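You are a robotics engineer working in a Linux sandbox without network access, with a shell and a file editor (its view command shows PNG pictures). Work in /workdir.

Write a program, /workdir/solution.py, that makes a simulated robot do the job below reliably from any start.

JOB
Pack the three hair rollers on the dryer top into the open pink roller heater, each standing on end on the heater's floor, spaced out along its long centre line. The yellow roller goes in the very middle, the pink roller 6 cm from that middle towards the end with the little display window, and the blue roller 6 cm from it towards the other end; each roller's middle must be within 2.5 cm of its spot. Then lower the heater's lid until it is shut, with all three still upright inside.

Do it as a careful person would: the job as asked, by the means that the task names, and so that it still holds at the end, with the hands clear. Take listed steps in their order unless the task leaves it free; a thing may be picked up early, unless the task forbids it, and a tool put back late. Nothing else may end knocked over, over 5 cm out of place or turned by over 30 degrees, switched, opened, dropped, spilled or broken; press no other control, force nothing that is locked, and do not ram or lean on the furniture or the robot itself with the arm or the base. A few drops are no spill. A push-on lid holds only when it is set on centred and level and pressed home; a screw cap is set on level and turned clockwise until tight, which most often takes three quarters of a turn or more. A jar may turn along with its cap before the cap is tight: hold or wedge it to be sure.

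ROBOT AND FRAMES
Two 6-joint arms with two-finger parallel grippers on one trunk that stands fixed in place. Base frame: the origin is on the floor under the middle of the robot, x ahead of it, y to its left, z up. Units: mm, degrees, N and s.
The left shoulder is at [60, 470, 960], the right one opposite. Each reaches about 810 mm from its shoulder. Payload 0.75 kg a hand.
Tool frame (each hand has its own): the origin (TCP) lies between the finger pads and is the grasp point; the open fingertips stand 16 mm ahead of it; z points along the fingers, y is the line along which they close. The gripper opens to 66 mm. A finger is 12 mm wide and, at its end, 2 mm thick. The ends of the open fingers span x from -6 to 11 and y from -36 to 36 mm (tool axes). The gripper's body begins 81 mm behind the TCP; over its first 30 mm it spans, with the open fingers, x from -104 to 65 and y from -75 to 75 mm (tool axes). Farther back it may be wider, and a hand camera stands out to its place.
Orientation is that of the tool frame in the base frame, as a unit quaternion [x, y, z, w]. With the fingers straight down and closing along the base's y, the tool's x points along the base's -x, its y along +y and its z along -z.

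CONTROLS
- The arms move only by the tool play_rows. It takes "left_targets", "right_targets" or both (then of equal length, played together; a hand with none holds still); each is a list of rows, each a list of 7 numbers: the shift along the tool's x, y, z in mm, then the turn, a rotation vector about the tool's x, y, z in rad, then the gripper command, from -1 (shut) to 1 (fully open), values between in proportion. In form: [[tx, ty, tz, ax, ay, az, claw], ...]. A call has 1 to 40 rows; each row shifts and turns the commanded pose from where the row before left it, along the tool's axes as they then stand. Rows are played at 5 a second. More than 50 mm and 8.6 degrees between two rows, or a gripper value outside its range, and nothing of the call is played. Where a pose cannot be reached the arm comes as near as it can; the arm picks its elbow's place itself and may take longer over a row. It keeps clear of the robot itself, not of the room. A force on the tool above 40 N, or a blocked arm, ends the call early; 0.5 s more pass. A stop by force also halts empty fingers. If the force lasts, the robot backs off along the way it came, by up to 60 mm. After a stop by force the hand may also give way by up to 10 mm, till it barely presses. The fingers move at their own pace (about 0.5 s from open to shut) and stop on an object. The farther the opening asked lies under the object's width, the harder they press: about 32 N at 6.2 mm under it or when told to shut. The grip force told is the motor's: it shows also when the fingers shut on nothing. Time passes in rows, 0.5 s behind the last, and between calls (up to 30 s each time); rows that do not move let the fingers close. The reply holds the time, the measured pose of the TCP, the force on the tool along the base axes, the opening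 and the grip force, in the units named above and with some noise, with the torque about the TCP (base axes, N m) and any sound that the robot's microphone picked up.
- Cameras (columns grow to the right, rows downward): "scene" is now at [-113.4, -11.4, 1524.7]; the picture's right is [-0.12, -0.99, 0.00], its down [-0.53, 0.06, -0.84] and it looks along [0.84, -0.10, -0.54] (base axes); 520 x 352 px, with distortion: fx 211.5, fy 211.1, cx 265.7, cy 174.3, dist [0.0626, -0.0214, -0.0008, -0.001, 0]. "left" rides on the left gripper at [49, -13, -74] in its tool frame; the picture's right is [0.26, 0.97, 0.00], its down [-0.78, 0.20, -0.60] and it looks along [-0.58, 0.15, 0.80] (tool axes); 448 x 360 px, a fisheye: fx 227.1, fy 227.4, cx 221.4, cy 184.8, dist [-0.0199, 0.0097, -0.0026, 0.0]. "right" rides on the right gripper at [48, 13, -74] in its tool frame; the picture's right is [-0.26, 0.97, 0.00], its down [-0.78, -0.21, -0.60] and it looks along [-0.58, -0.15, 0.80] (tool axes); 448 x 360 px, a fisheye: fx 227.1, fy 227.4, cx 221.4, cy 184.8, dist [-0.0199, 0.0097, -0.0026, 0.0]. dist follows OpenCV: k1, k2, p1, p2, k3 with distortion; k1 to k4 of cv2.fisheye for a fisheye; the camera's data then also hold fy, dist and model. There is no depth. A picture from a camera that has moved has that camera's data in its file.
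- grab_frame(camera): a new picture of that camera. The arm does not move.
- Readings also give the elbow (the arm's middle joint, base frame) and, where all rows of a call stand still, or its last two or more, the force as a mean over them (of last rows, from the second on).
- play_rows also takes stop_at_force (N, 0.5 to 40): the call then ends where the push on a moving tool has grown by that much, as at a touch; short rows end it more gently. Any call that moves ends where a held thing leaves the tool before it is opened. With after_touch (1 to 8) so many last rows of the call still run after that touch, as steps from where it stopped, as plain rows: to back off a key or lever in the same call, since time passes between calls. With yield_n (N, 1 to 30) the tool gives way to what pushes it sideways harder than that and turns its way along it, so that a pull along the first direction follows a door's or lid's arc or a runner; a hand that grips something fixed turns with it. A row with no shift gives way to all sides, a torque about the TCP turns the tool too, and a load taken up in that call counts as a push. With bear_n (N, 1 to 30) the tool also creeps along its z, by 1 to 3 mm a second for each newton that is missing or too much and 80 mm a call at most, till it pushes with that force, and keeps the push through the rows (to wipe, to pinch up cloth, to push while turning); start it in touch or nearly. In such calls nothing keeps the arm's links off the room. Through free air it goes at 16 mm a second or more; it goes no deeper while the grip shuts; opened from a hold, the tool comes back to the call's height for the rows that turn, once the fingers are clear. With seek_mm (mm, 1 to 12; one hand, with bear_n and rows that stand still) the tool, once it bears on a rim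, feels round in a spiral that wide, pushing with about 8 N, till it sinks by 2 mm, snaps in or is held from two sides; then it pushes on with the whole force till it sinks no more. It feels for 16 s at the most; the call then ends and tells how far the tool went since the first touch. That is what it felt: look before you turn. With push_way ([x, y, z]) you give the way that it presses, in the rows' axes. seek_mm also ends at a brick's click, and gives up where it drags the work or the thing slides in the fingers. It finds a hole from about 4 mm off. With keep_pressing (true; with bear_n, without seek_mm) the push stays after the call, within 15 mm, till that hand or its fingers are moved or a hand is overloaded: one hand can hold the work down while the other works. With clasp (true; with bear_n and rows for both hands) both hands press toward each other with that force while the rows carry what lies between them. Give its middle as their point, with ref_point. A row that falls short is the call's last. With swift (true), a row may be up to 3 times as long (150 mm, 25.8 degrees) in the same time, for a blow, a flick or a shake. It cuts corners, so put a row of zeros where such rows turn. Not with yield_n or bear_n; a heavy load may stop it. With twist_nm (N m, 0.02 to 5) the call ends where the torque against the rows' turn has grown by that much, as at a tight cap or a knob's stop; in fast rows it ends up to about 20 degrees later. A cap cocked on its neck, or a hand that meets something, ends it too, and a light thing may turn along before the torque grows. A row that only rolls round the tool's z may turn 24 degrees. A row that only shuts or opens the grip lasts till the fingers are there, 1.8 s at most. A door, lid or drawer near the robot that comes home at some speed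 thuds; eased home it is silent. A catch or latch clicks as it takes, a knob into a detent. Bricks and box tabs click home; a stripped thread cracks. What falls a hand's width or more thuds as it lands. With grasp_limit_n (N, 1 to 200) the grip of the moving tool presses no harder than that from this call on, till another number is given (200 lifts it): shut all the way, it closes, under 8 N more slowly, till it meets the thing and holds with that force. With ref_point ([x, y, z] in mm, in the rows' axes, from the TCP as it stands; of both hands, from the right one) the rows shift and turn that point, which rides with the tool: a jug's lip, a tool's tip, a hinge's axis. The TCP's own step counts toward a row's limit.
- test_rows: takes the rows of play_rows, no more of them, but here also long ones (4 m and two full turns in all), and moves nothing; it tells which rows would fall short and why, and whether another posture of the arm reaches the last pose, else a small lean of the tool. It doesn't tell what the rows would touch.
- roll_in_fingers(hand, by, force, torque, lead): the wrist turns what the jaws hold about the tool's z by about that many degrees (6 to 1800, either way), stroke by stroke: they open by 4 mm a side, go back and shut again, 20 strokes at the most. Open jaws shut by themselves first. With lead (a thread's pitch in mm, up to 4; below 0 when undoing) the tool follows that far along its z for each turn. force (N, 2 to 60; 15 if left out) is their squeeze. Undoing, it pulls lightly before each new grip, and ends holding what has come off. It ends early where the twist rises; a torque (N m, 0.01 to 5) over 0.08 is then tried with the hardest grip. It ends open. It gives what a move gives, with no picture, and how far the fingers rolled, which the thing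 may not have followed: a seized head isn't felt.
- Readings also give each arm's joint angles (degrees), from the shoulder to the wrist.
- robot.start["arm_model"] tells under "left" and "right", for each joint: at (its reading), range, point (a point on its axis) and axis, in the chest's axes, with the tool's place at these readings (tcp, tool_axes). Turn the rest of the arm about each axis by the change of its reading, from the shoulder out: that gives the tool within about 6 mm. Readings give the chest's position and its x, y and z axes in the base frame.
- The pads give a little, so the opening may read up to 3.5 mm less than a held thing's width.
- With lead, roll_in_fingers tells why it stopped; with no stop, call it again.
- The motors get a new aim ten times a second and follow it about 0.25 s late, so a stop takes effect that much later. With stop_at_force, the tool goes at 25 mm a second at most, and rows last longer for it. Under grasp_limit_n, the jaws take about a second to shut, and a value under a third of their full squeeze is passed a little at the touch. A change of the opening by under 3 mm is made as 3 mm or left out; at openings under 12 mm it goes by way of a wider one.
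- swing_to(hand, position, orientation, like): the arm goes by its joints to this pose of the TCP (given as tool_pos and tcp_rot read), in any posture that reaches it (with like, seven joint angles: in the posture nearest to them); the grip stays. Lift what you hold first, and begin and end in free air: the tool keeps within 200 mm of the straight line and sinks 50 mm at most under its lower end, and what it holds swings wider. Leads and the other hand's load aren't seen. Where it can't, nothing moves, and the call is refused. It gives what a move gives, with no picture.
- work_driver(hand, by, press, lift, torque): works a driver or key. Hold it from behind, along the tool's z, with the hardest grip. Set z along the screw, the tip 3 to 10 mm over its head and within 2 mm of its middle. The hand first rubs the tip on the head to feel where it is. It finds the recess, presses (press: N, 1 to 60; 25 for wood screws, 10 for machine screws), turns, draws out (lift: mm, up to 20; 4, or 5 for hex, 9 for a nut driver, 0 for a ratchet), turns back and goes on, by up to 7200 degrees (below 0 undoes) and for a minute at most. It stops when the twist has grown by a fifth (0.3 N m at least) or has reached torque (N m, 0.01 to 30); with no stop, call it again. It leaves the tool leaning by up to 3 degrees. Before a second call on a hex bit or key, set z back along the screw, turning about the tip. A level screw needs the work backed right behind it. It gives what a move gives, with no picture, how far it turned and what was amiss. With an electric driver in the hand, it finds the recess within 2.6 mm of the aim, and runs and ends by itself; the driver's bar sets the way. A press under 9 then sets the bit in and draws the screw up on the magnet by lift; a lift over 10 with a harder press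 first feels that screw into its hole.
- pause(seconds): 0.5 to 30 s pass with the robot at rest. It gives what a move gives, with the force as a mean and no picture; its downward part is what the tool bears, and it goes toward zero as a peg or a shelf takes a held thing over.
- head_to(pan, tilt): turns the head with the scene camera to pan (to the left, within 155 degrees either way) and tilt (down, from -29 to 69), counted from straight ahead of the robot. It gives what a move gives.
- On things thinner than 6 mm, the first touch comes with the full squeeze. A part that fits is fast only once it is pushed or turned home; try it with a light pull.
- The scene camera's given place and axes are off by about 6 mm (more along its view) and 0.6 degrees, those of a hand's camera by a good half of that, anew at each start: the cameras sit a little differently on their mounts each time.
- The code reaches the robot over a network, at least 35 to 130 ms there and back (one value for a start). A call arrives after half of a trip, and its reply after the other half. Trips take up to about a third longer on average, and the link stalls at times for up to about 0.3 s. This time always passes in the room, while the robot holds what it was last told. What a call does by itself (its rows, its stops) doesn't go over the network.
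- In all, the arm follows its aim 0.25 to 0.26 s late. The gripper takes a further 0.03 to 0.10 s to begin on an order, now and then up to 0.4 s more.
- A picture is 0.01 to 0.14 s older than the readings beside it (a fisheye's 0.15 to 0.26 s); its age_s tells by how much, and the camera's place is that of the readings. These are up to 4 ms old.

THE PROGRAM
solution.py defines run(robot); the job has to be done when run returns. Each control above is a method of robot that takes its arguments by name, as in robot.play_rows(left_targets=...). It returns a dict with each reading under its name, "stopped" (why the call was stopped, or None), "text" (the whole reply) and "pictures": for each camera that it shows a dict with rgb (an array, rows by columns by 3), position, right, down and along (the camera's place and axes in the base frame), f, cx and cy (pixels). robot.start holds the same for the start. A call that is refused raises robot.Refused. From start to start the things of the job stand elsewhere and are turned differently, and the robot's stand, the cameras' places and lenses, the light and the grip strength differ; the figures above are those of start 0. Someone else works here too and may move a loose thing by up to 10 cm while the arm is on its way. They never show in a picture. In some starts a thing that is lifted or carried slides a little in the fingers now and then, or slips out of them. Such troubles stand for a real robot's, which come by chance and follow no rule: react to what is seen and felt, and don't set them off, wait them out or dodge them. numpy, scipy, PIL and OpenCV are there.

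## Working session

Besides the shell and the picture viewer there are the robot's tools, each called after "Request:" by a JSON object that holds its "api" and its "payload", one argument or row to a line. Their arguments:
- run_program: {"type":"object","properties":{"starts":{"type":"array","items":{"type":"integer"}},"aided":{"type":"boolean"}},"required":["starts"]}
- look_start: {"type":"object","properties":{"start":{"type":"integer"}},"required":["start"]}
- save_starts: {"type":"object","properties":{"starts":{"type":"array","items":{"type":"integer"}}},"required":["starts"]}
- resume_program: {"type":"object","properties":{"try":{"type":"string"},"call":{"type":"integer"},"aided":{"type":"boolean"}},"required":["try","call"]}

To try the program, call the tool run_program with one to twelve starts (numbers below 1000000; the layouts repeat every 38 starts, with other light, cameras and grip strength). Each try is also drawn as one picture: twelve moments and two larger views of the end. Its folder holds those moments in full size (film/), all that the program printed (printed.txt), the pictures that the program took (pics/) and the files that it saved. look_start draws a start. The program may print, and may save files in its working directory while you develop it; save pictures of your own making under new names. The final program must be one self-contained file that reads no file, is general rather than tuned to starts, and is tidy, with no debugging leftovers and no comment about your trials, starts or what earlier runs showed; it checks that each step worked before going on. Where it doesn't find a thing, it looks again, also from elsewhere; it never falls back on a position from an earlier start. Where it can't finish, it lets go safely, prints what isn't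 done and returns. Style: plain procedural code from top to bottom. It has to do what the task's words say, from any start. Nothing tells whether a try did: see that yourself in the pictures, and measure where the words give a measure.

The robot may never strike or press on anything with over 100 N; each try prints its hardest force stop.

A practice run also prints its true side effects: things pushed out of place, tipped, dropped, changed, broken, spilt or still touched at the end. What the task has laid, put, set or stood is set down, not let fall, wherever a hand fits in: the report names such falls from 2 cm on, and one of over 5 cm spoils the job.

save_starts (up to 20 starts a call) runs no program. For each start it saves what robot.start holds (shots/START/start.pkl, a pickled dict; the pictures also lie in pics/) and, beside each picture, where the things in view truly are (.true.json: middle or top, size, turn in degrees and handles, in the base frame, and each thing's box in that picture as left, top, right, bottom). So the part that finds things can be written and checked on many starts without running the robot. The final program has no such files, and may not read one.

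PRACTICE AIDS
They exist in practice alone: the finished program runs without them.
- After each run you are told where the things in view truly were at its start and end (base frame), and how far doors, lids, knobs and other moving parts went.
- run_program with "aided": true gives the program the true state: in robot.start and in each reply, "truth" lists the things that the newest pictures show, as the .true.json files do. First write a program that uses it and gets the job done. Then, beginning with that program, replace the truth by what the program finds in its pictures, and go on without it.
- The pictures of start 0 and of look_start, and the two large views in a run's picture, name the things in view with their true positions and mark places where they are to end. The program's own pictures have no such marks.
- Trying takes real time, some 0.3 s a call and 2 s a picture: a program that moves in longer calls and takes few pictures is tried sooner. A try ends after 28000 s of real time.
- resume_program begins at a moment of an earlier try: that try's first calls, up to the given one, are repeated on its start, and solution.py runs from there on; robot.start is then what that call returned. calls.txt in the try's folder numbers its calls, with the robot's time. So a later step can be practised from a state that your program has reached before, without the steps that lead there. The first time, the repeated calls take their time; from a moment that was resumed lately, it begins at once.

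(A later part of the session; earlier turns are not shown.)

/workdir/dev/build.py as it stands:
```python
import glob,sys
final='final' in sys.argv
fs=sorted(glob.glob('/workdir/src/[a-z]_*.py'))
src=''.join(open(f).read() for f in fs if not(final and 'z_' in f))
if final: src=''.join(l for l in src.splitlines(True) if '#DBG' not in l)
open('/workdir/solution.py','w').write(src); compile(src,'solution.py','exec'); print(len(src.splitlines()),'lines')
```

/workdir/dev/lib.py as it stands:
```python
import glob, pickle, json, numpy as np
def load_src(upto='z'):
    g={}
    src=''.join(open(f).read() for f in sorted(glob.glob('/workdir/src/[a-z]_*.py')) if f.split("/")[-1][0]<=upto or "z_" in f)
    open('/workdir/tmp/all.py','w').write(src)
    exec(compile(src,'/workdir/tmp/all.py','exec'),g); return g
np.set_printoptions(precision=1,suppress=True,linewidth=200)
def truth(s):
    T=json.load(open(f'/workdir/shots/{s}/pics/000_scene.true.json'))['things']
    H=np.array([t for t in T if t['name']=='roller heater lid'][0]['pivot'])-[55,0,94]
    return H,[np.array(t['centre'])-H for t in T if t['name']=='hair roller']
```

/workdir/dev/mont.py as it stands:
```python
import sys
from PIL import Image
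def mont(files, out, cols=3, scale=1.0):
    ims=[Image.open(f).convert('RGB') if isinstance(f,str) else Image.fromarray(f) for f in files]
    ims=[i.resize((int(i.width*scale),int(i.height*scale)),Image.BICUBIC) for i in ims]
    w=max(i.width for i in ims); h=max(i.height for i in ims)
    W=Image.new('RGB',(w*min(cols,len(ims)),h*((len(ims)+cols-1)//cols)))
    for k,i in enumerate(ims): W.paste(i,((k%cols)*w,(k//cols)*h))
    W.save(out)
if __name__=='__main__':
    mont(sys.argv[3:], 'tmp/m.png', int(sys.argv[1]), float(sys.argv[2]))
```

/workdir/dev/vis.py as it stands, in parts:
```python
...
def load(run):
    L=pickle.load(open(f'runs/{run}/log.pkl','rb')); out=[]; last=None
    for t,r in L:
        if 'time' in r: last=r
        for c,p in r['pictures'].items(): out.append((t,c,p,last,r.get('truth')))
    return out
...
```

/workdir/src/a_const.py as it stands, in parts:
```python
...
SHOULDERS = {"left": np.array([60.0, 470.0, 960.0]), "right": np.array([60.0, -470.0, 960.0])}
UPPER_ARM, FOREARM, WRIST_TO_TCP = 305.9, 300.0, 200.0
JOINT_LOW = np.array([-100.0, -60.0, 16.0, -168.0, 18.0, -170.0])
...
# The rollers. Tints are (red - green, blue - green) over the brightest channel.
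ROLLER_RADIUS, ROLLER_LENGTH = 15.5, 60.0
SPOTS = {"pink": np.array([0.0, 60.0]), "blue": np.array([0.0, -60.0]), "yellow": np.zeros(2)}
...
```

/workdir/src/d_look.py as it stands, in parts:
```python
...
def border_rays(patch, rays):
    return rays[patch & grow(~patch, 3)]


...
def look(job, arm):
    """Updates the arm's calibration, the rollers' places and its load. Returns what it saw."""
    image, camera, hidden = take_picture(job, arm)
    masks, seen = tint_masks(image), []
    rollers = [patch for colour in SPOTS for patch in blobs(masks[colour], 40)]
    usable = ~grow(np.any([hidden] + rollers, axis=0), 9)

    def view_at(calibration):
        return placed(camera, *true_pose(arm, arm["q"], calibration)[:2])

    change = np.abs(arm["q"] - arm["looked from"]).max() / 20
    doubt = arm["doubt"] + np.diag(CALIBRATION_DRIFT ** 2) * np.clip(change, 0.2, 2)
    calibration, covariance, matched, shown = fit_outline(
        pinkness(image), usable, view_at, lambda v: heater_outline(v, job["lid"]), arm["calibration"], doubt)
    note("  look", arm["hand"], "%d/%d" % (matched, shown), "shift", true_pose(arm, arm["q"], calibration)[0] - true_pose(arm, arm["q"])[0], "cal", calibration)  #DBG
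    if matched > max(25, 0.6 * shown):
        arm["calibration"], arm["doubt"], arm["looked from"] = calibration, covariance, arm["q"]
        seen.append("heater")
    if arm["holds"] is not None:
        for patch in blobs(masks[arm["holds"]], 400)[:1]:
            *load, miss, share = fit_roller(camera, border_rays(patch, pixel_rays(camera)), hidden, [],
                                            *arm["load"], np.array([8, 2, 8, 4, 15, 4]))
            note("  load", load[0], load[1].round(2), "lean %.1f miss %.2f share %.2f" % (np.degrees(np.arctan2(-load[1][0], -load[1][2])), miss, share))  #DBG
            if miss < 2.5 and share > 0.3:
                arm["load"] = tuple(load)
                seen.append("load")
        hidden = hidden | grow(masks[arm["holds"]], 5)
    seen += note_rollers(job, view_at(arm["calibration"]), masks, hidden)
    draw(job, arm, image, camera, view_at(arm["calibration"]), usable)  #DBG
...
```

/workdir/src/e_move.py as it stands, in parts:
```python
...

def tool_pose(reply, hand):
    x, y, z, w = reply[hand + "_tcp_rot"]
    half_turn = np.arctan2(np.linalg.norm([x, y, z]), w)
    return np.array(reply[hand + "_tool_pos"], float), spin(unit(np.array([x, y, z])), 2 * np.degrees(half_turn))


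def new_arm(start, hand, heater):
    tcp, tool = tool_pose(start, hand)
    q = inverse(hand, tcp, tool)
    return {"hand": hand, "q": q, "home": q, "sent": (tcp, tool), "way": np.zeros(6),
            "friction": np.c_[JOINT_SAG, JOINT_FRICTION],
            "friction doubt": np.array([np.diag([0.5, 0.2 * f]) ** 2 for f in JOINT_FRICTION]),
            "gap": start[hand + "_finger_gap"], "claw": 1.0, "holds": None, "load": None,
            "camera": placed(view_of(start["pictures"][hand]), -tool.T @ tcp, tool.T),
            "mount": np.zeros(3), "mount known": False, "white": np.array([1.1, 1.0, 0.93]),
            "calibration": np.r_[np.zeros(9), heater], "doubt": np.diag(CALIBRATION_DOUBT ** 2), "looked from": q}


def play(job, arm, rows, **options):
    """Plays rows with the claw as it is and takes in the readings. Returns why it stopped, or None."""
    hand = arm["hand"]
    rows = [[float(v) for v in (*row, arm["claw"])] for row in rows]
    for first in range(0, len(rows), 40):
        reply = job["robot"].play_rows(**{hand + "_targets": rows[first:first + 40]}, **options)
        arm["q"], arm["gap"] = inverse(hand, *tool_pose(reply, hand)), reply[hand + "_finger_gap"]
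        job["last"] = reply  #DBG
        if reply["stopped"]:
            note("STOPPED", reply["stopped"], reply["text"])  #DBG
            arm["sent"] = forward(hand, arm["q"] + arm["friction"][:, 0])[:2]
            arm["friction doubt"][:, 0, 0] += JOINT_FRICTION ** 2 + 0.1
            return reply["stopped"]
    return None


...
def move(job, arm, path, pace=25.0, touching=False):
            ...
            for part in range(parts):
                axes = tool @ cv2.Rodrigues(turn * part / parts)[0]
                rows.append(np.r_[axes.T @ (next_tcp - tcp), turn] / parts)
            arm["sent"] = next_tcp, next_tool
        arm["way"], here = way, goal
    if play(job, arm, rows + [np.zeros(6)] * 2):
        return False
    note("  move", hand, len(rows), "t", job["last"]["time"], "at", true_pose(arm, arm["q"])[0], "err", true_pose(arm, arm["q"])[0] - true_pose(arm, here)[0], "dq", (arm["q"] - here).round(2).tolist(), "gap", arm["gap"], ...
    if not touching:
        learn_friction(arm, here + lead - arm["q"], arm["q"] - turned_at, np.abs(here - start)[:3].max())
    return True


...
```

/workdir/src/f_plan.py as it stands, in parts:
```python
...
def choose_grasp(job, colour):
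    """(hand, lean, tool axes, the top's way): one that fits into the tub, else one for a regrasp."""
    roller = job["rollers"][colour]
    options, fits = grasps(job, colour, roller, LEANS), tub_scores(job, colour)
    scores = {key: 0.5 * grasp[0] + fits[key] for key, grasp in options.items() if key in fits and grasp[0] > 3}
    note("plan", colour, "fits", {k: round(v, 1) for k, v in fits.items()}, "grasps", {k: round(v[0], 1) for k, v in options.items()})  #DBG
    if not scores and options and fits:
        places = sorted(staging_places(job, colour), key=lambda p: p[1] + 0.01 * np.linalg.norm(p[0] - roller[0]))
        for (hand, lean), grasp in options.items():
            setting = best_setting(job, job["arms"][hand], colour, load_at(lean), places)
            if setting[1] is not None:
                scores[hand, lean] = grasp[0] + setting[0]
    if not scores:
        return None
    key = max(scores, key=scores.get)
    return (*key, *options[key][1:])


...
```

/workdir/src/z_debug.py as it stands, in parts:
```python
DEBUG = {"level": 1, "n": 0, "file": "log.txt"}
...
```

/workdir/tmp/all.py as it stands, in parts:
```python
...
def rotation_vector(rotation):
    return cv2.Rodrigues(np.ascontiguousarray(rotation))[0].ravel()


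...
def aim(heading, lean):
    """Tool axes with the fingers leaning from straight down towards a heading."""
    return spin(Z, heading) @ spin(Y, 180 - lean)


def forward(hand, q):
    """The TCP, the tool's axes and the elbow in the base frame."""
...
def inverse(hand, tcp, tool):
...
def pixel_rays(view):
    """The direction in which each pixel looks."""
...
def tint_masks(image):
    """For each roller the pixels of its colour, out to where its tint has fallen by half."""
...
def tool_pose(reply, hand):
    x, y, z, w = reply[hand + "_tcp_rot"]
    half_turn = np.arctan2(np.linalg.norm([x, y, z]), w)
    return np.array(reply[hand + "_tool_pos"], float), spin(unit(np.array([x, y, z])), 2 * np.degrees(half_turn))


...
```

View /workdir/runs/007_start14/film.png

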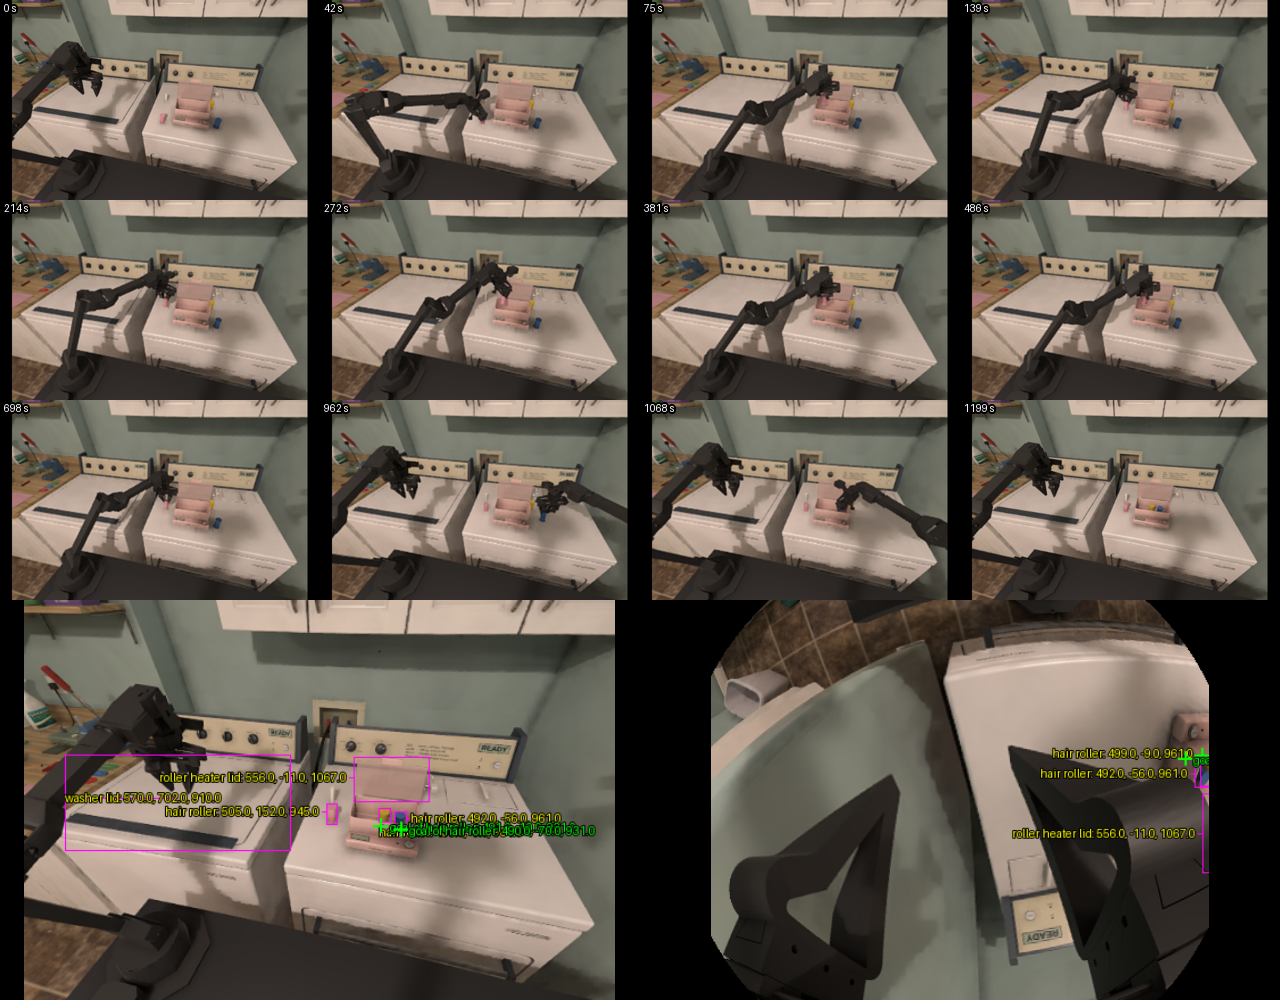

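```bash
cd /workdir && R=runs/007_start14; grep -n "PICK" $R/log.txt | cut -c1-80; grep -A60 "PICK blue" $R/log.txt | grep -E "load|dbg|gap [0-9]+ ->" | head -30 | cut -c1-120; python3 dev/mont.py 3 0.5 $R/dbg_06.jpg $R/dbg_07.jpg $R/dbg_08.jpg $R/dbg_09.jpg $R/dbg_11.jpg $R/dbg_12.jpg
```

```text
28:PICK pink left 30 [ 0.4 -0.3 -0.9] [-92.7 159.6  30. ]
145:PICK pink left 30 [ 0.4 -0.2 -0.9] [ 12.7 169.4  30. ]
234:PICK pink left 30 [ 0.4 -0.2 -0.9] [ 17.1 167.   30. ]
348:PICK pink left 30 [ 0.4 -0.3 -0.9] [-28.4 162.1  30. ]
435:PICK pink left 30 [ 0.4 -0.2 -0.9] [ 21.  165.7  30. ]
545:PICK pink left 30 [ 0.4 -0.2 -0.9] [-22.6 165.7  30. ]
662:PICK pink left 25 [ 0.4 -0.2 -0.9] [ 13.5 166.8  30. ]
747:PICK pink left 25 [ 0.4 -0.2 -0.9] [ 20.2 164.4  30. ]
822:PICK pink left 25 [ 0.4 -0.2 -0.9] [ 13.4 166.5  30. ]
905:PICK blue right 25 [ 0.3  0.3 -0.9] [ -59.8 -146.3   30. ]
987:PICK blue right 25 [ 0.3  0.3 -0.9] [ -35.9 -164.4   30. ]
1074:PICK yellow right 35 [ 0.2  0.5 -0.8] [  94.3 -120.5   30. ]
  gap 50 -> 50.0 0.1
  (dbg 122)
  (dbg 123)
  gap 0 -> 29.6 18.5
  expected load [13.7 -0.1 26.2] [-0.4  0.  -0.9]
  load [13.9  0.2 23.4] [-0.4  0.  -0.9] lean 21.8 miss 0.53 share 0.62
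  (dbg 124)
  load [15.4  0.8 21.6] [-0.3  0.  -0.9] lean 18.7 miss 0.56 share 0.62
  (dbg 125)
  load [18.4  1.8 16.2] [-0.2  0.1 -1. ] lean 12.1 miss 1.27 share 0.59
  (dbg 126)
  load [19.8  1.9 14.8] [-0.2  0.1 -1. ] lean 9.7 miss 0.61 share 0.56
  (dbg 127)
  load [20.   1.9 14.4] [-0.2  0.1 -1. ] lean 9.4 miss 0.49 share 0.56
  (dbg 128)
  gap 50 -> 49.6 0.1
  (dbg 133)
  (dbg 134)
  gap 0 -> 30.8 19.0
  expected load [13.1  0.8 25.8] [-0.4 -0.  -0.9]
  load [13.6  0.5 23.3] [-0.4  0.  -0.9] lean 21.1 miss 0.40 share 0.62
  (dbg 135)
  load [13.8  0.5 23.4] [-0.4  0.  -0.9] lean 21.4 miss 0.34 share 0.69
  (dbg 136)
  load [14.2  0.5 22.3] [-0.3  0.  -0.9] lean 20.6 miss 0.66 share 0.66
  (dbg 137)
  load [14.6  1.1 20.7] [-0.3  0.  -1. ] lean 16.5 miss 0.77 share 0.44
  (dbg 138)
  load [14.7  0.8 22.3] [-0.3  0.  -0.9] lean 19.1 miss 0.41 share 0.66
  (dbg 139)
```

View /workdir/tmp/m.png

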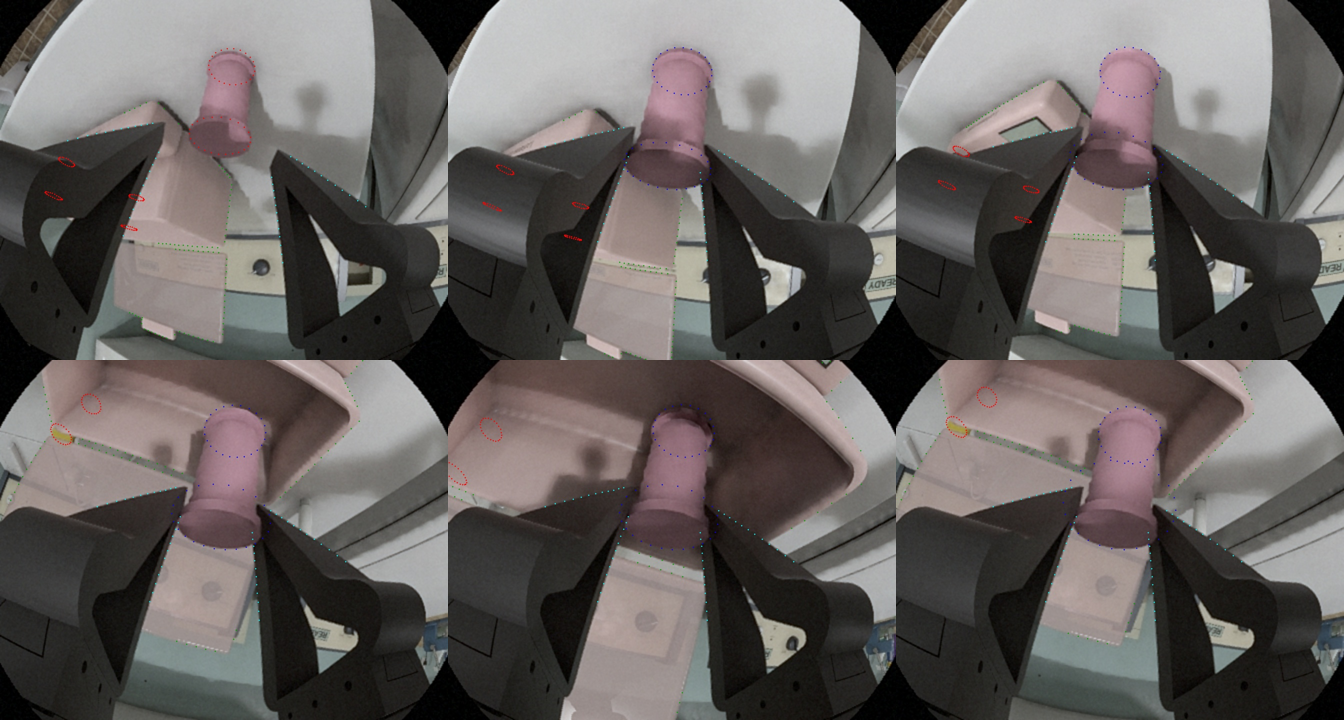

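```bash
cd /workdir && head -8 runs/007_start14/calls.txt | cut -c1-200; cat > dev/t7.py <<'EOF'
import sys,time; sys.path.insert(0,'dev')
from lib import *; g=load_src('e'); globals().update(g)
np.set_printoptions(precision=2)
for mode in ('read','nominal'):
  print(mode)
  for run in ('006_start1','006_start7','006_start14','006_start20','006_start8','006_start9'):
    s=int(run.split('start')[1]); d=pickle.load(open(f'shots/{s}/start.pkl','rb')); L=pickle.load(open(f'runs/{run}/log.pkl','rb'))
    for h in SHOULDERS:
        p0,R0=tool_pose(d,h); n0=np.array([300,SHOULDERS[h][1] if abs(p0[1])>460 else p0[1],1160 if p0[2]<1170 else p0[2]+3]); N0=aim(0,0)
        if mode=='read': print(run,h,p0,np.degrees(rotation_vector(R0@N0.T)),end=' ')
        qp=inverse(h,p0,R0); rows=[]
        for tag,r in L:
            if 'cmd' in r and r['cmd'][0]==h:
                _,p,R=r['cmd']
                if mode=='nominal': p,R=n0+N0@R0.T@(p-p0),N0@R0.T@R
                q=inverse(h,*tool_pose(r,h)); lead=inverse(h,p,R)-q
                tcp,tool,el=forward(h,q); wr=tcp-200*tool[:,2]
                rows.append(np.r_[lead,q-qp,q,np.hypot(*(wr-SHOULDERS[h])[:2]),tag=='view']); qp=q
        A=np.array(rows); out=[]
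        for j in range(6):
            m=np.abs(A[:,6+j])>0.15
            if m.sum()<6: out.append('-'); continue
            w=np.sign(A[m,6+j]); F=np.c_[np.ones(m.sum()),w]
            y=A[m,j]; k=np.ones(len(y),bool)
            for it in range(3):
                c=np.linalg.lstsq(F[k],y[k],rcond=None)[0]; e=y-F@c; k=np.abs(e)<max(3*np.median(np.abs(e))*1.5,0.05)
            out.append('%.2f±%.2f(%.2f)'%(c[0],c[1],np.median(np.abs(e))*1.5))
        print(*out)
EOF
python3 dev/t7.py
```

```text
1 4.8 s play_rows
2 4.8 s grab_frame
3 8.5 s play_rows
4 8.5 s grab_frame
5 13.7 s play_rows
6 17.3 s play_rows
7 17.4 s grab_frame
8 21.4 s play_rows
read
006_start1 left [ 300.   469.9 1157.4] [0.11 0.57 0.11] 0.13±0.08(0.13) -0.99±1.24(0.31) -0.10±0.39(0.45) -0.70±0.08(0.14) -0.21±0.16(0.23) 0.10±0.13(0.12)
006_start1 right [ 300.2 -469.3 1157.8] [0.11 0.34 0.34] -0.19±0.10(0.22) -0.79±0.88(0.18) -0.06±0.36(0.17) 0.52±0.09(0.19) -0.25±0.16(0.18) -0.21±0.18(0.24)
006_start7 left [ 300.1  470.6 1157.8] [ 0.    0.46 -0.11] 0.29±0.07(0.21) -0.83±1.17(0.28) -0.18±0.43(0.34) -0.67±0.13(0.08) -0.25±0.29(0.20) 0.31±0.18(0.22)
006_start7 right [ 300.1 -470.5 1157.4] [-0.11  0.46  0.11] -0.28±0.11(0.13) -1.24±1.04(0.37) 0.15±0.46(0.34) 0.43±0.11(0.10) -0.48±0.26(0.25) 0.08±0.14(0.12)
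006_start14 left [ 300.5  469.8 1157.5] [0.11 0.46 0.  ] 0.17±0.16(0.12) -0.94±0.79(0.42) 0.07±0.36(0.27) -0.45±0.17(0.16) -0.25±0.19(0.25) 0.01±0.19(0.26)
006_start14 right [ 300.2 -470.1 1157.6] [ 0.11  0.34 -0.23] -0.22±0.13(0.09) -0.98±0.89(0.37) -0.10±0.37(0.35) 0.46±0.11(0.20) -0.42±0.29(0.26) -0.13±0.14(0.18)
006_start20 left [ 299.6  470.3 1157.7] [ 0.    0.46 -0.11] 0.13±0.17(0.07) -1.13±1.25(0.14) -0.13±0.48(0.22) -0.55±0.12(0.13) 0.05±0.20(0.07) 0.22±0.17(0.14)
006_start20 right [ 299.9 -291.8 1233.6] [-0.23  0.46  0.11] -0.01±0.10(0.11) -0.24±0.83(0.23) -0.40±0.41(0.14) 0.07±0.02(0.20) 0.18±0.13(0.20) -0.17±0.11(0.21)
006_start8 left [ 299.9  470.1 1157.4] [0.11 0.46 0.  ] 0.19±0.10(0.15) -0.82±0.85(0.34) -0.23±0.51(0.17) -0.43±0.12(0.16) -0.12±0.29(0.14) 0.11±0.17(0.24)
006_start8 right [ 300.5 -470.3 1157.7] [-0.    0.46  0.23] -0.25±0.14(0.16) -1.15±0.88(0.69) 0.11±0.51(0.27) 0.57±0.15(0.15) -0.25±0.23(0.23) -0.17±0.18(0.09)
006_start9 left [ 300.2  470.6 1157.4] [-0.11  0.34 -0.11] 0.15±0.14(0.18) -0.91±0.88(0.45) 0.15±0.45(0.14) -0.36±0.04(0.37) -0.40±0.23(0.14) 0.08±0.14(0.21)
006_start9 right [ 299.9 -469.8 1157.4] [ 0.11  0.46 -0.34] -0.32±0.01(0.24) -1.03±0.98(0.53) -0.22±0.57(0.42) 0.49±0.11(0.14) -0.34±0.20(0.23) -0.02±0.22(0.18)
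nominal
0.04±0.08(0.11) -1.26±1.38(0.15) -0.86±0.43(0.45) -0.47±0.11(0.12) 0.12±0.17(0.27) -0.02±0.13(0.11)
-0.35±0.10(0.18) -0.79±0.92(0.16) -0.49±0.38(0.20) 0.16±0.08(0.16) -0.01±0.16(0.18) -0.06±0.15(0.25)
0.20±0.06(0.21) -0.69±1.15(0.30) -0.75±0.45(0.40) -0.26±0.14(0.09) -0.02±0.28(0.26) 0.22±0.17(0.21)
-0.25±0.13(0.08) -1.06±1.13(0.24) -0.94±0.55(0.36) 0.08±0.11(0.09) 0.12±0.24(0.20) -0.05±0.15(0.11)
0.07±0.18(0.14) -1.09±0.82(0.40) -0.38±0.41(0.26) -0.12±0.17(0.15) -0.02±0.18(0.17) 0.01±0.17(0.23)
0.03±0.16(0.10) -1.16±0.90(0.39) -0.19±0.37(0.38) 0.13±0.13(0.19) -0.28±0.29(0.29) -0.17±0.13(0.15)
0.16±0.17(0.05) -0.98±1.28(0.13) -1.04±0.52(0.20) -0.14±0.11(0.13) 0.41±0.22(0.08) -0.02±0.18(0.16)
-0.04±0.11(0.11) -0.26±0.85(0.21) -0.97±0.40(0.22) -0.05±0.05(0.20) 0.32±0.14(0.24) -0.08±0.10(0.19)
0.15±0.14(0.16) -0.87±0.90(0.26) -0.80±0.54(0.18) -0.16±0.14(0.21) 0.12±0.29(0.18) 0.13±0.15(0.19)
-0.24±0.14(0.12) -0.97±0.96(0.51) -0.78±0.55(0.25) 0.11±0.13(0.10) 0.09±0.26(0.15) -0.16±0.15(0.11)
0.04±0.13(0.20) -0.79±0.93(0.41) -0.45±0.47(0.16) 0.02±0.04(0.33) -0.06±0.22(0.12) -0.06±0.14(0.15)
-0.01±0.05(0.15) -1.44±0.86(0.61) -0.03±0.49(0.48) 0.09±0.13(0.17) -0.37±0.24(0.27) -0.11±0.20(0.18)
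```

```bash
cd /workdir && python3 - <<'EOF'
s=open('src/e_move.py').read()
a=s.index('def tool_pose'); b=s.index('    return {"hand"')
s=s[:a]+'''def joints_of(reply, hand):
    """An arm's joint readings, counted as forward() counts them."""
    waist, shoulder, _, elbow, roll, pitch, twist = reply[hand + "_joint angles"]
    side = -1 if hand == "left" else 1
    return np.array([side * waist, shoulder + ELBOW_OFFSET, elbow - ELBOW_OFFSET, side * roll, pitch, side * twist])


def new_arm(start, hand, heater):
    q = joints_of(start, hand)
    tcp, tool, _ = forward(hand, q)
'''+s[b:]
s=s.replace('inverse(hand, *tool_pose(reply, hand)), reply','joints_of(reply, hand), reply')
s=s.replace('''    if not touching:
        learn''','''    dump("moves", hand, arm["sent"], start, turned_at, arm["q"], here, lead, arm["way"], touching, job["last"][hand + "_tool_pos"], job["last"][hand + "_tcp_rot"], job["last"][hand + "_contact_force"])  #DBG
    if not touching:
        learn''')
open('src/e_move.py','w').write(s)
s=open('src/a_const.py').read()
s=s.replace('UPPER_ARM, FOREARM, WRIST_TO_TCP = 305.9, 300.0, 200.0','UPPER_ARM, FOREARM, WRIST_TO_TCP, ELBOW_OFFSET = 305.94, 300.0, 200.0, 11.31')
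s=s.replace('ROLLER_RADIUS, ROLLER_LENGTH = 15.5','ROLLER_RADIUS, ROLLER_LENGTH = 15.7')
open('src/a_const.py','w').write(s)
s=open('src/d_look.py').read()
s=s.replace('''border_rays(patch, pixel_rays(camera)), hidden, [],''','''border_rays(patch, pixel_rays(camera)), hidden & False, [],''')
s=s.replace('''    masks, seen = tint_masks(image), []
''','''    masks, seen = tint_masks(image), []
    dump("looks", DEBUG["n"] + 1, dict(arm), dict(job["rollers"]), camera, job["lid"])  #DBG
''')
open('src/d_look.py','w').write(s)
open('src/z_debug.py','a').write('''

def dump(name, *things):
    import pickle
    if DEBUG["file"]:
        with open(name + ".pkl", "ab") as f:
            pickle.dump(things, f)
''')
open('dev/lib.py','a').write('''
def stream(path):
    out=[]
    with open(path,'rb') as f:
        while True:
            try: out.append(pickle.load(f))
            except EOFError: return out
''')
s=open('src/f_plan.py').read()
s=s.replace('''{k: round(v, 1) for k, v in fits.items()}, "grasps", {k: round(v[0], 1) for k, v in options.items()})''','''*["%s%d:%.0f" % (k[0][0], k[1], v) for k, v in fits.items()], "grasps", *["%s%d:%.0f" % (k[0][0], k[1], v[0]) for k, v in options.items()])''')
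open('src/f_plan.py','w').write(s)
EOF
cat > dev/t8.py <<'EOF'
import sys,time; sys.path.insert(0,'dev')
from lib import *; g=load_src('e'); globals().update(g)
from scipy.spatial.transform import Rotation
np.set_printoptions(precision=2)
E=[]
for run in ('006_start1','006_start7','006_start14','006_start20'):
    for tag,r in pickle.load(open(f'runs/{run}/log.pkl','rb')):
        if 'cmd' in r:
            h=r['cmd'][0]; p,R,_=forward(h,joints_of(r,h)); R0=Rotation.from_quat(r[h+'_tcp_rot']).as_matrix()
            E.append(np.r_[R.T@(r[h+'_tool_pos']-p),np.degrees(rotation_vector(R.T@R0))])
E=np.array(E); print(E.mean(0),E.std(0))
EOF
python3 dev/t8.py; python3 dev/build.py
```

```text
[ 0.14 -0.11 -0.52  0.   -0.05  0.01] [0.31 0.37 0.32 0.06 0.07 0.08]
1146 lines
```

Request:
{"api": "run_program", "payload": {
  "starts": [14,1,7]
}}

```text
start 14: the program ran to its end; ended at 311 s after 153 calls; force stops 0; side effects: none; picture: runs/008_start14/film.png
truly, at the start (base frame, mm): hair roller middle [399.0, 152.0, 945.0], turned -25.0 degrees; hair roller middle [585.0, -132.0, 945.0], turned 173.0 degrees; hair roller middle [431.0, -156.0, 945.0], turned -107.0 degrees; roller heater lid middle [556.0, -10.0, 1067.0], turned to 100.0 degrees (shut 0.0, open 100.0); washer lid middle [570.0, 702.0, 910.0], turned to -0.0 degrees (shut 0.0, open 100.0)
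truly, at the end (base frame, mm): hair roller middle [486.0, 49.0, 961.0], turned -3.0 degrees; hair roller middle [495.0, -12.0, 961.0], turned 154.0 degrees; hair roller middle [493.0, -63.0, 961.0], turned -157.0 degrees; roller heater lid middle [555.0, -10.0, 1067.0], turned to 99.7 degrees (shut 0.0, open 100.0); washer lid middle [570.0, 702.0, 910.0], turned to -0.0 degrees (shut 0.0, open 100.0)
truly, parts that move: roller heater lid turns from 0 (shut) to 100 (open) degrees: 100 at the start, 99.7 to 100 on the way, 99.7 at the end; washer lid turns from 0 (shut) to 100 (open) degrees: -0 at the start, -0 to -0 on the way, -0 at the end; roller heater start button slides from 0 (shut) to 3 (open) mm: -0 at the start, -0 to -0 on the way, -0 at the end; dryer cycle dial turns from 0 (shut) to 240 (open) degrees: 0 at the start, 0 to 0 on the way, 0 at the end; dryer heat dial turns from 0 (shut) to 110 (open) degrees: 110 at the start, 110 to 110 on the way, 110 at the end; washer start button slides from 0 (shut) to 3 (open) mm: -0 at the start, -0 to -0 on the way, -0 at the end; dryer lint screen slides from 0 (shut) to 200 (open) mm: -0 at the start, -0 to -0 on the way, -0 at the end; dryer start button slides from 0 (shut) to 3 (open) mm: -0 at the start, -0 to -0 on the way, -0 at the end
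pink True (array([-5.6, 58.9, 46. ]), array([0., 0., 1.]))
blue True (array([  3., -53.,  46.]), array([0., 0., 1.]))
yellow True (array([ 4.7, -0.9, 46. ]), array([0., 0., 1.]))

start 1: the program ran to its end; ended at 290 s after 146 calls; force stops 0; side effects: none; picture: runs/008_start1/film.png
truly, at the start (base frame, mm): hair roller middle [423.0, 85.0, 945.0], turned -2.0 degrees; hair roller middle [430.0, -307.0, 945.0], turned -85.0 degrees; roller heater lid middle [606.0, -110.0, 1067.0], turned to 100.0 degrees (shut 0.0, open 100.0); roller heater start button middle [464.0, -185.0, 955.0], slid to -0.0 (shut 0.0, open 3.0); washer lid middle [620.0, 602.0, 910.0], turned to -0.0 degrees (shut 0.0, open 100.0)
truly, at the end (base frame, mm): hair roller middle [553.0, -51.0, 961.0], turned -28.0 degrees; hair roller middle [535.0, -169.0, 961.0], turned -53.0 degrees; roller heater lid middle [606.0, -110.0, 1067.0], turned to 100.0 degrees (shut 0.0, open 100.0); roller heater start button middle [464.0, -185.0, 955.0], slid to -0.0 (shut 0.0, open 3.0); washer lid middle [620.0, 602.0, 910.0], turned to -0.0 degrees (shut 0.0, open 100.0)
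truly, parts that move: roller heater lid turns from 0 (shut) to 100 (open) degrees: 100 at the start, 100 to 100 on the way, 100 at the end; roller heater start button slides from 0 (shut) to 3 (open) mm: -0 at the start, -0 to -0 on the way, -0 at the end; washer lid turns from 0 (shut) to 100 (open) degrees: -0 at the start, -0 to -0 on the way, -0 at the end; dryer heat dial turns from 0 (shut) to 110 (open) degrees: 110 at the start, 110 to 110 on the way, 110 at the end; dryer cycle dial turns from 0 (shut) to 240 (open) degrees: 0 at the start, 0 to 0 on the way, 0 at the end; dryer lint screen slides from 0 (shut) to 200 (open) mm: -0 at the start, -0 to -0 on the way, -0 at the end; dryer start button slides from 0 (shut) to 3 (open) mm: -0 at the start, -0 to -0 on the way, -0 at the end; washer start button slides from 0 (shut) to 3 (open) mm: -0 at the start, -0 to -0 on the way, -0 at the end
pink False (array([37.9, 19.8, 31.7]), array([0.5, 0.9, 0. ]))
blue True (array([ -6.1, -59.2,  46. ]), array([0., 0., 1.]))
yellow False (array([168.7, -71.5,  30. ]), array([0., 0., 1.]))

start 7: the program ran to its end; ended at 461 s after 212 calls; force stops 0; side effects: hair roller tipped; hair roller is still touched; picture: runs/008_start7/film.png
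truly, at the start (base frame, mm): hair roller middle [372.0, 249.0, 945.0], turned -56.0 degrees; hair roller middle [654.0, -82.0, 945.0], turned -34.0 degrees; hair roller middle [572.0, -132.0, 945.0], turned -90.0 degrees; roller heater lid middle [556.0, 40.0, 1067.0], turned to 100.0 degrees (shut 0.0, open 100.0); lip balm middle [600.0, 220.0, 948.0], turned -90.0 degrees
truly, at the end (base frame, mm): hair roller middle [489.0, 98.0, 961.0], turned 5.0 degrees; hair roller middle [277.0, -469.0, 1146.0], turned -96.0 degrees; hair roller middle [488.0, -15.0, 961.0], turned -142.0 degrees; roller heater lid middle [556.0, 40.0, 1067.0], turned to 100.0 degrees (shut 0.0, open 100.0); lip balm middle [600.0, 220.0, 948.0], turned -90.0 degrees
truly, parts that move: roller heater lid turns from 0 (shut) to 100 (open) degrees: 100 at the start, 100 to 100 on the way, 100 at the end; roller heater start button slides from 0 (shut) to 3 (open) mm: -0 at the start, -0 to -0 on the way, -0 at the end; dryer heat dial turns from 0 (shut) to 110 (open) degrees: 110 at the start, 110 to 110 on the way, 110 at the end; dryer cycle dial turns from 0 (shut) to 240 (open) degrees: 0 at the start, 0 to 0 on the way, 0 at the end; washer start button slides from 0 (shut) to 3 (open) mm: -0 at the start, -0 to -0 on the way, -0 at the end; dryer lint screen slides from 0 (shut) to 200 (open) mm: -0 at the start, -0 to -0 on the way, -0 at the end; dryer start button slides from 0 (shut) to 3 (open) mm: -0 at the start, -0 to -0 on the way, -0 at the end
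pink True (array([-2.2, 53.7, 46. ]), array([0., 0., 1.]))
blue True (array([ -1.9, -55.2,  46. ]), array([0., 0., 1.]))
yellow False None
```

```bash
cd /workdir; cat > dev/brief.sh <<'EOF'
#!/bin/bash
grep -vE "^  (move|saw|look|\(dbg|travel|mount)" runs/$1/log.txt | cut -c1-${2:-170}
EOF
chmod +x dev/brief.sh; dev/brief.sh 008_start1; echo; dev/brief.sh 008_start7 | tail -42; cat runs/008_start1/printed.txt
```

```text
scene [ 546.7 -120.7  919.9   -0. ] 186 187
plan pink fits r25:5 r30:4 r35:3 r40:2 grasps l20:18 l25:18 l30:18 l35:18 l40:18 l45:17 l50:17 l55:17 l60:17 l65:17 r30:18 r35:18 r40:18 r45:18 r50:17 r55:17 r60:17 r65:1
PICK pink right 30 [ 0.2  0.4 -0.9] [-119.7  188.8   30. ]
  gap 50 -> 50.1 0.0
  gap 0 -> 30.6 18.6
  expected load [10.7  0.5 19.9] [-0.5  0.  -0.9]
  load [10.  -0.  19.9] [-0.5 -0.  -0.9] lean 29.0 miss 0.92 share 1.00
  load [ 9.9 -0.1 20. ] [-0.5 -0.  -0.9] lean 29.1 miss 0.62 share 1.00
setting (np.float64(0.4337432781052897), array([ 0., 52., 16.]), 10, 0)
  load [ 9.7 -0.  19.8] [-0.5 -0.  -0.8] lean 31.6 miss 1.20 share 1.00
  load [10.7  0.  18.9] [-0.5  0.  -0.9] lean 27.9 miss 4.11 share 1.00
setting (np.float64(-0.23350260683264823), array([ 0., 52., 16.]), 10, -3)
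  load [10.5  0.1 19.5] [-0.5 -0.  -0.9] lean 31.0 miss 0.76 share 1.00
  load [10.2 -0.7 18.9] [-0.4  0.1 -0.9] lean 24.2 miss 3.61 share 1.00
setting (np.float64(-0.2528871933340602), array([ 0., 52., 16.]), 10, -3)
  load [ 9.9  0.1 19.9] [-0.6 -0.1 -0.8] lean 34.0 miss 1.49 share 1.00
  load [ 9.9  0.2 19.4] [-0.5 -0.  -0.9] lean 28.1 miss 1.52 share 1.00
setting (np.float64(0.5736273842209805), array([10., 56., 16.]), 40, -3)
  load [11.1  0.9 18.2] [-0.5 -0.  -0.8] lean 31.3 miss 1.04 share 1.00
  load [11.9  0.7 18.1] [-0.6 -0.  -0.8] lean 33.4 miss 1.41 share 1.00
  load [11.2 -0.6 17.6] [-0.4  0.1 -0.9] lean 25.9 miss 1.24 share 1.00
  load [11.  -0.9 17.8] [-0.5  0.1 -0.9] lean 27.5 miss 1.18 share 1.00
  gap 40 -> 40.2 0.1
  gap 50 -> 50.1 0.1
plan pink fits r25:5 r30:4 r35:3 r40:2 grasps
plan blue fits r20:5 r25:5 r30:4 r35:3 r40:2 grasps r20:18 r25:18 r30:18 r35:18 r40:17 r45:17 r50:17 r55:17 r60:17 r65:17
PICK blue right 25 [ 0.4  0.1 -0.9] [-107.7 -198.6   30. ]
  gap 50 -> 50.1 0.0
  gap 0 -> 29.7 19.0
  expected load [13.1  0.2 26.7] [-0.4  0.  -0.9]
  load [14.   0.3 23. ] [-0.3  0.  -0.9] lean 20.7 miss 0.65 share 1.00
  load [14.1  0.3 22.5] [-0.4  0.  -0.9] lean 21.4 miss 0.73 share 1.00
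setting (np.float64(3.749558408345931), array([  5., -56.,  16.]), -40, 3)
  load [20.3  1.  30.4] [-0.3  0.  -0.9] lean 19.2 miss 0.66 share 1.00
setting (np.float64(5.478283814053698), array([  0., -52.,  16.]), -40, 3)
  load [20.2  1.  30.6] [-0.3  0.  -0.9] lean 19.1 miss 0.53 share 1.00
  load [18.6  1.7 31.9] [-0.3 -0.  -0.9] lean 18.9 miss 0.98 share 1.00
setting (np.float64(5.061310267967128), array([  0., -56.,  16.]), 50, 0)
  load [18.8  0.8 34.1] [-0.4 -0.  -0.9] lean 22.3 miss 0.48 share 1.00
  load [17.7 -0.3 34.8] [-0.3  0.  -0.9] lean 19.0 miss 1.60 share 1.00
  load [12.5  1.2 35.4] [-0.  0. -1.] lean 0.3 miss 2.12 share 1.00
  load [13.1  1.3 34.8] [-0.  0. -1.] lean 0.5 miss 2.24 share 1.00
  gap 40 -> 40.5 0.1
plan yellow fits grasps r60:3 r65:2

  load [16.  -0.  19.4] [-0.6 -0.  -0.8] lean 40.1 miss 0.28 share 1.00
  gap 40 -> 40.6 0.0
plan blue fits l30:2 l35:1 l40:1 r25:-2 r35:-1 r40:1 grasps r20:18 r25:18 r30:18 r35:18 r40:17 r45:17 r50:17 r55:17 r60:16 r65:14
PICK blue right 40 [ 0.3  0.6 -0.8] [  22.1 -165.6   30. ]
  gap 50 -> 49.6 0.0
  gap 0 -> 30.7 18.9
  expected load [18.5  0.8 22.8] [-0.6 -0.  -0.8]
  load [18.1  0.  22.2] [-0.6 -0.  -0.8] lean 40.0 miss 0.45 share 1.00
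  load [18.3 -0.1 21.9] [-0.6 -0.  -0.8] lean 39.8 miss 0.43 share 1.00
setting (np.float64(0.8618976428316452), array([  0., -56.,  16.]), -10, -3)
  load [18.9  0.  22.1] [-0.6  0.  -0.8] lean 38.1 miss 0.49 share 1.00
  load [15.9  0.1 26. ] [-0.7 -0.  -0.7] lean 42.0 miss 2.51 share 1.00
setting (np.float64(1.1296336250431107), array([  0., -56.,  16.]), -10, 0)
  load [18.6 -0.1 22.3] [-0.6  0.  -0.8] lean 38.7 miss 0.46 share 1.00
  load [17.3  0.3 23.8] [-0.6 -0.  -0.8] lean 36.6 miss 3.74 share 1.00
setting (np.float64(0.915436570123144), array([  5., -56.,  16.]), -10, 0)
  load [18.2 -0.1 22.7] [-0.6 -0.  -0.8] lean 39.9 miss 0.32 share 1.00
  load [16.3 -0.3 24.2] [-0.7 -0.  -0.7] lean 42.7 miss 2.89 share 1.00
setting (np.float64(1.189453842479704), array([  0., -56.,  16.]), -10, -3)
  load [18.5 -0.1 22.5] [-0.6  0.  -0.8] lean 39.5 miss 0.36 share 1.00
  load [17.8 -0.1 22.7] [-0.7 -0.  -0.8] lean 40.2 miss 1.23 share 1.00
  load [ 4.5 -0.5 31.6] [-0.  0. -1.] lean 1.7 miss 4.64 share 1.00
  load [-13.2  -1.6  44. ] [ 0.3 -0.  -0.9] lean -19.5 miss 3.42 share 1.00
  gap 40 -> 40.6 0.0
plan yellow fits l20:5 l25:10 l30:8 l35:8 l40:6 grasps r40:3 r45:16 r50:17 r55:17 r60:17 r65:17
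PICK yellow right 55 [ 0.4  0.7 -0.6] [ 165.6 -122.9   30. ]
  gap 50 -> 49.6 0.1
  gap 0 -> 30.7 18.1
  expected load [20.8 -0.3 18.4] [-0.8 -0.  -0.6]
  load [16.5 -0.9 19. ] [-0.9 -0.1 -0.5] lean 62.2 miss 0.91 share 1.00
  load [16.5 -1.7 19.9] [-0.9 -0.1 -0.4] lean 64.5 miss 1.44 share 1.00
setting (np.float64(5.165574644481522), array([-130.,  165.,    0.]), 40, 0)
  load [16.  -2.2 21.9] [-0.9 -0.1 -0.4] lean 67.6 miss 2.13 share 1.00
  load [16.  -2.3 22.4] [-0.9 -0.1 -0.4] lean 68.7 miss 2.78 share 1.00
setting (np.float64(8.626103407826593), array([-130.,  165.,    0.]), 40, 0)
  load [16.  -2.3 22.4] [-0.9 -0.1 -0.4] lean 69.0 miss 2.71 share 1.00
setting (np.float64(8.310648732208314), array([-130.,  165.,    0.]), 40, 0)
  load [16.3 -2.3 22.9] [-0.9 -0.1 -0.4] lean 68.0 miss 3.39 share 1.00
setting (np.float64(8.360564203693428), array([-130.,  165.,    0.]), 40, 0)
  load [16.  -2.5 22.6] [-0.9 -0.1 -0.3] lean 69.7 miss 2.51 share 1.00
setting (np.float64(8.3582938474899), array([-130.,  165.,    0.]), 40, 0)
  load [16.1 -2.3 22.7] [-0.9 -0.1 -0.3] lean 69.1 miss 2.74 share 1.00
pink False (array([37.9, 19.8, 31.7]), array([0.5, 0.9, 0. ]))
blue True (array([ -6.1, -59.2,  46. ]), array([0., 0., 1.]))
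yellow False (array([168.7, -71.5,  30. ]), array([0., 0., 1.]))
```

```bash
cd /workdir && cat > dev/loads.sh <<'EOF'
#!/bin/bash
awk '/^  load/{l=$0} /\(dbg/{if(l!="")print $2, l; l=""} /^PICK|^setting|STOP/{print}' runs/$1/log.txt | cut -c1-110
EOF
chmod +x dev/loads.sh; dev/loads.sh 008_start1 | awk '{printf "%s ", $1}'; echo; dev/loads.sh 008_start7 | awk '{printf "%s ", $1}'; cat > dev/show.py <<'EOF'
import sys; sys.path.insert(0,'/workdir/dev')
from mont import mont; import cv2
# show.py cols scale crop run:n,n,n ...
cols,scale,crop=int(sys.argv[1]),float(sys.argv[2]),sys.argv[3]; ims=[]
for a in sys.argv[4:]:
    run,ns=a.split(':')
    for n in ns.split(','):
        im=cv2.imread(f'/workdir/runs/{run}/dbg_{int(n):02d}.jpg')[...,::-1].copy()
        if crop=='c': im=im[0:440,230:670].copy()
        cv2.putText(im,n,(8,30),0,1,(255,255,0),2); ims.append(im)
mont(ims,'/workdir/tmp/m.png',cols,scale)
EOF
```

```text
PICK 7) 8) setting 9) 10) setting 11) 12) setting 13) 14) setting 15) 16) 17) 18) PICK 30) 31) setting 32) setting 33) 34) setting 35) 36) 37) 38) 
PICK 7) 8) setting 9) setting 10) setting 11) 12) setting 13) 14) 15) 16) PICK 22) 23) setting 24) 25) 26) 27) PICK 32) 33) setting 34) 35) setting 36) 37) setting 38) 39) setting 40) 41) 42) 43) PICK 48) 49) setting 50) 51) setting 52) setting 53) setting 54) setting 55) 
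```

```bash
cd /workdir && python3 dev/show.py 6 0.55 c 008_start1:7,10,17,18,19,20,31,32,36,37,38,39 008_start7:33,35,41,42,43,44,47,48,49,50,51,55
```

```text
(no output)
```

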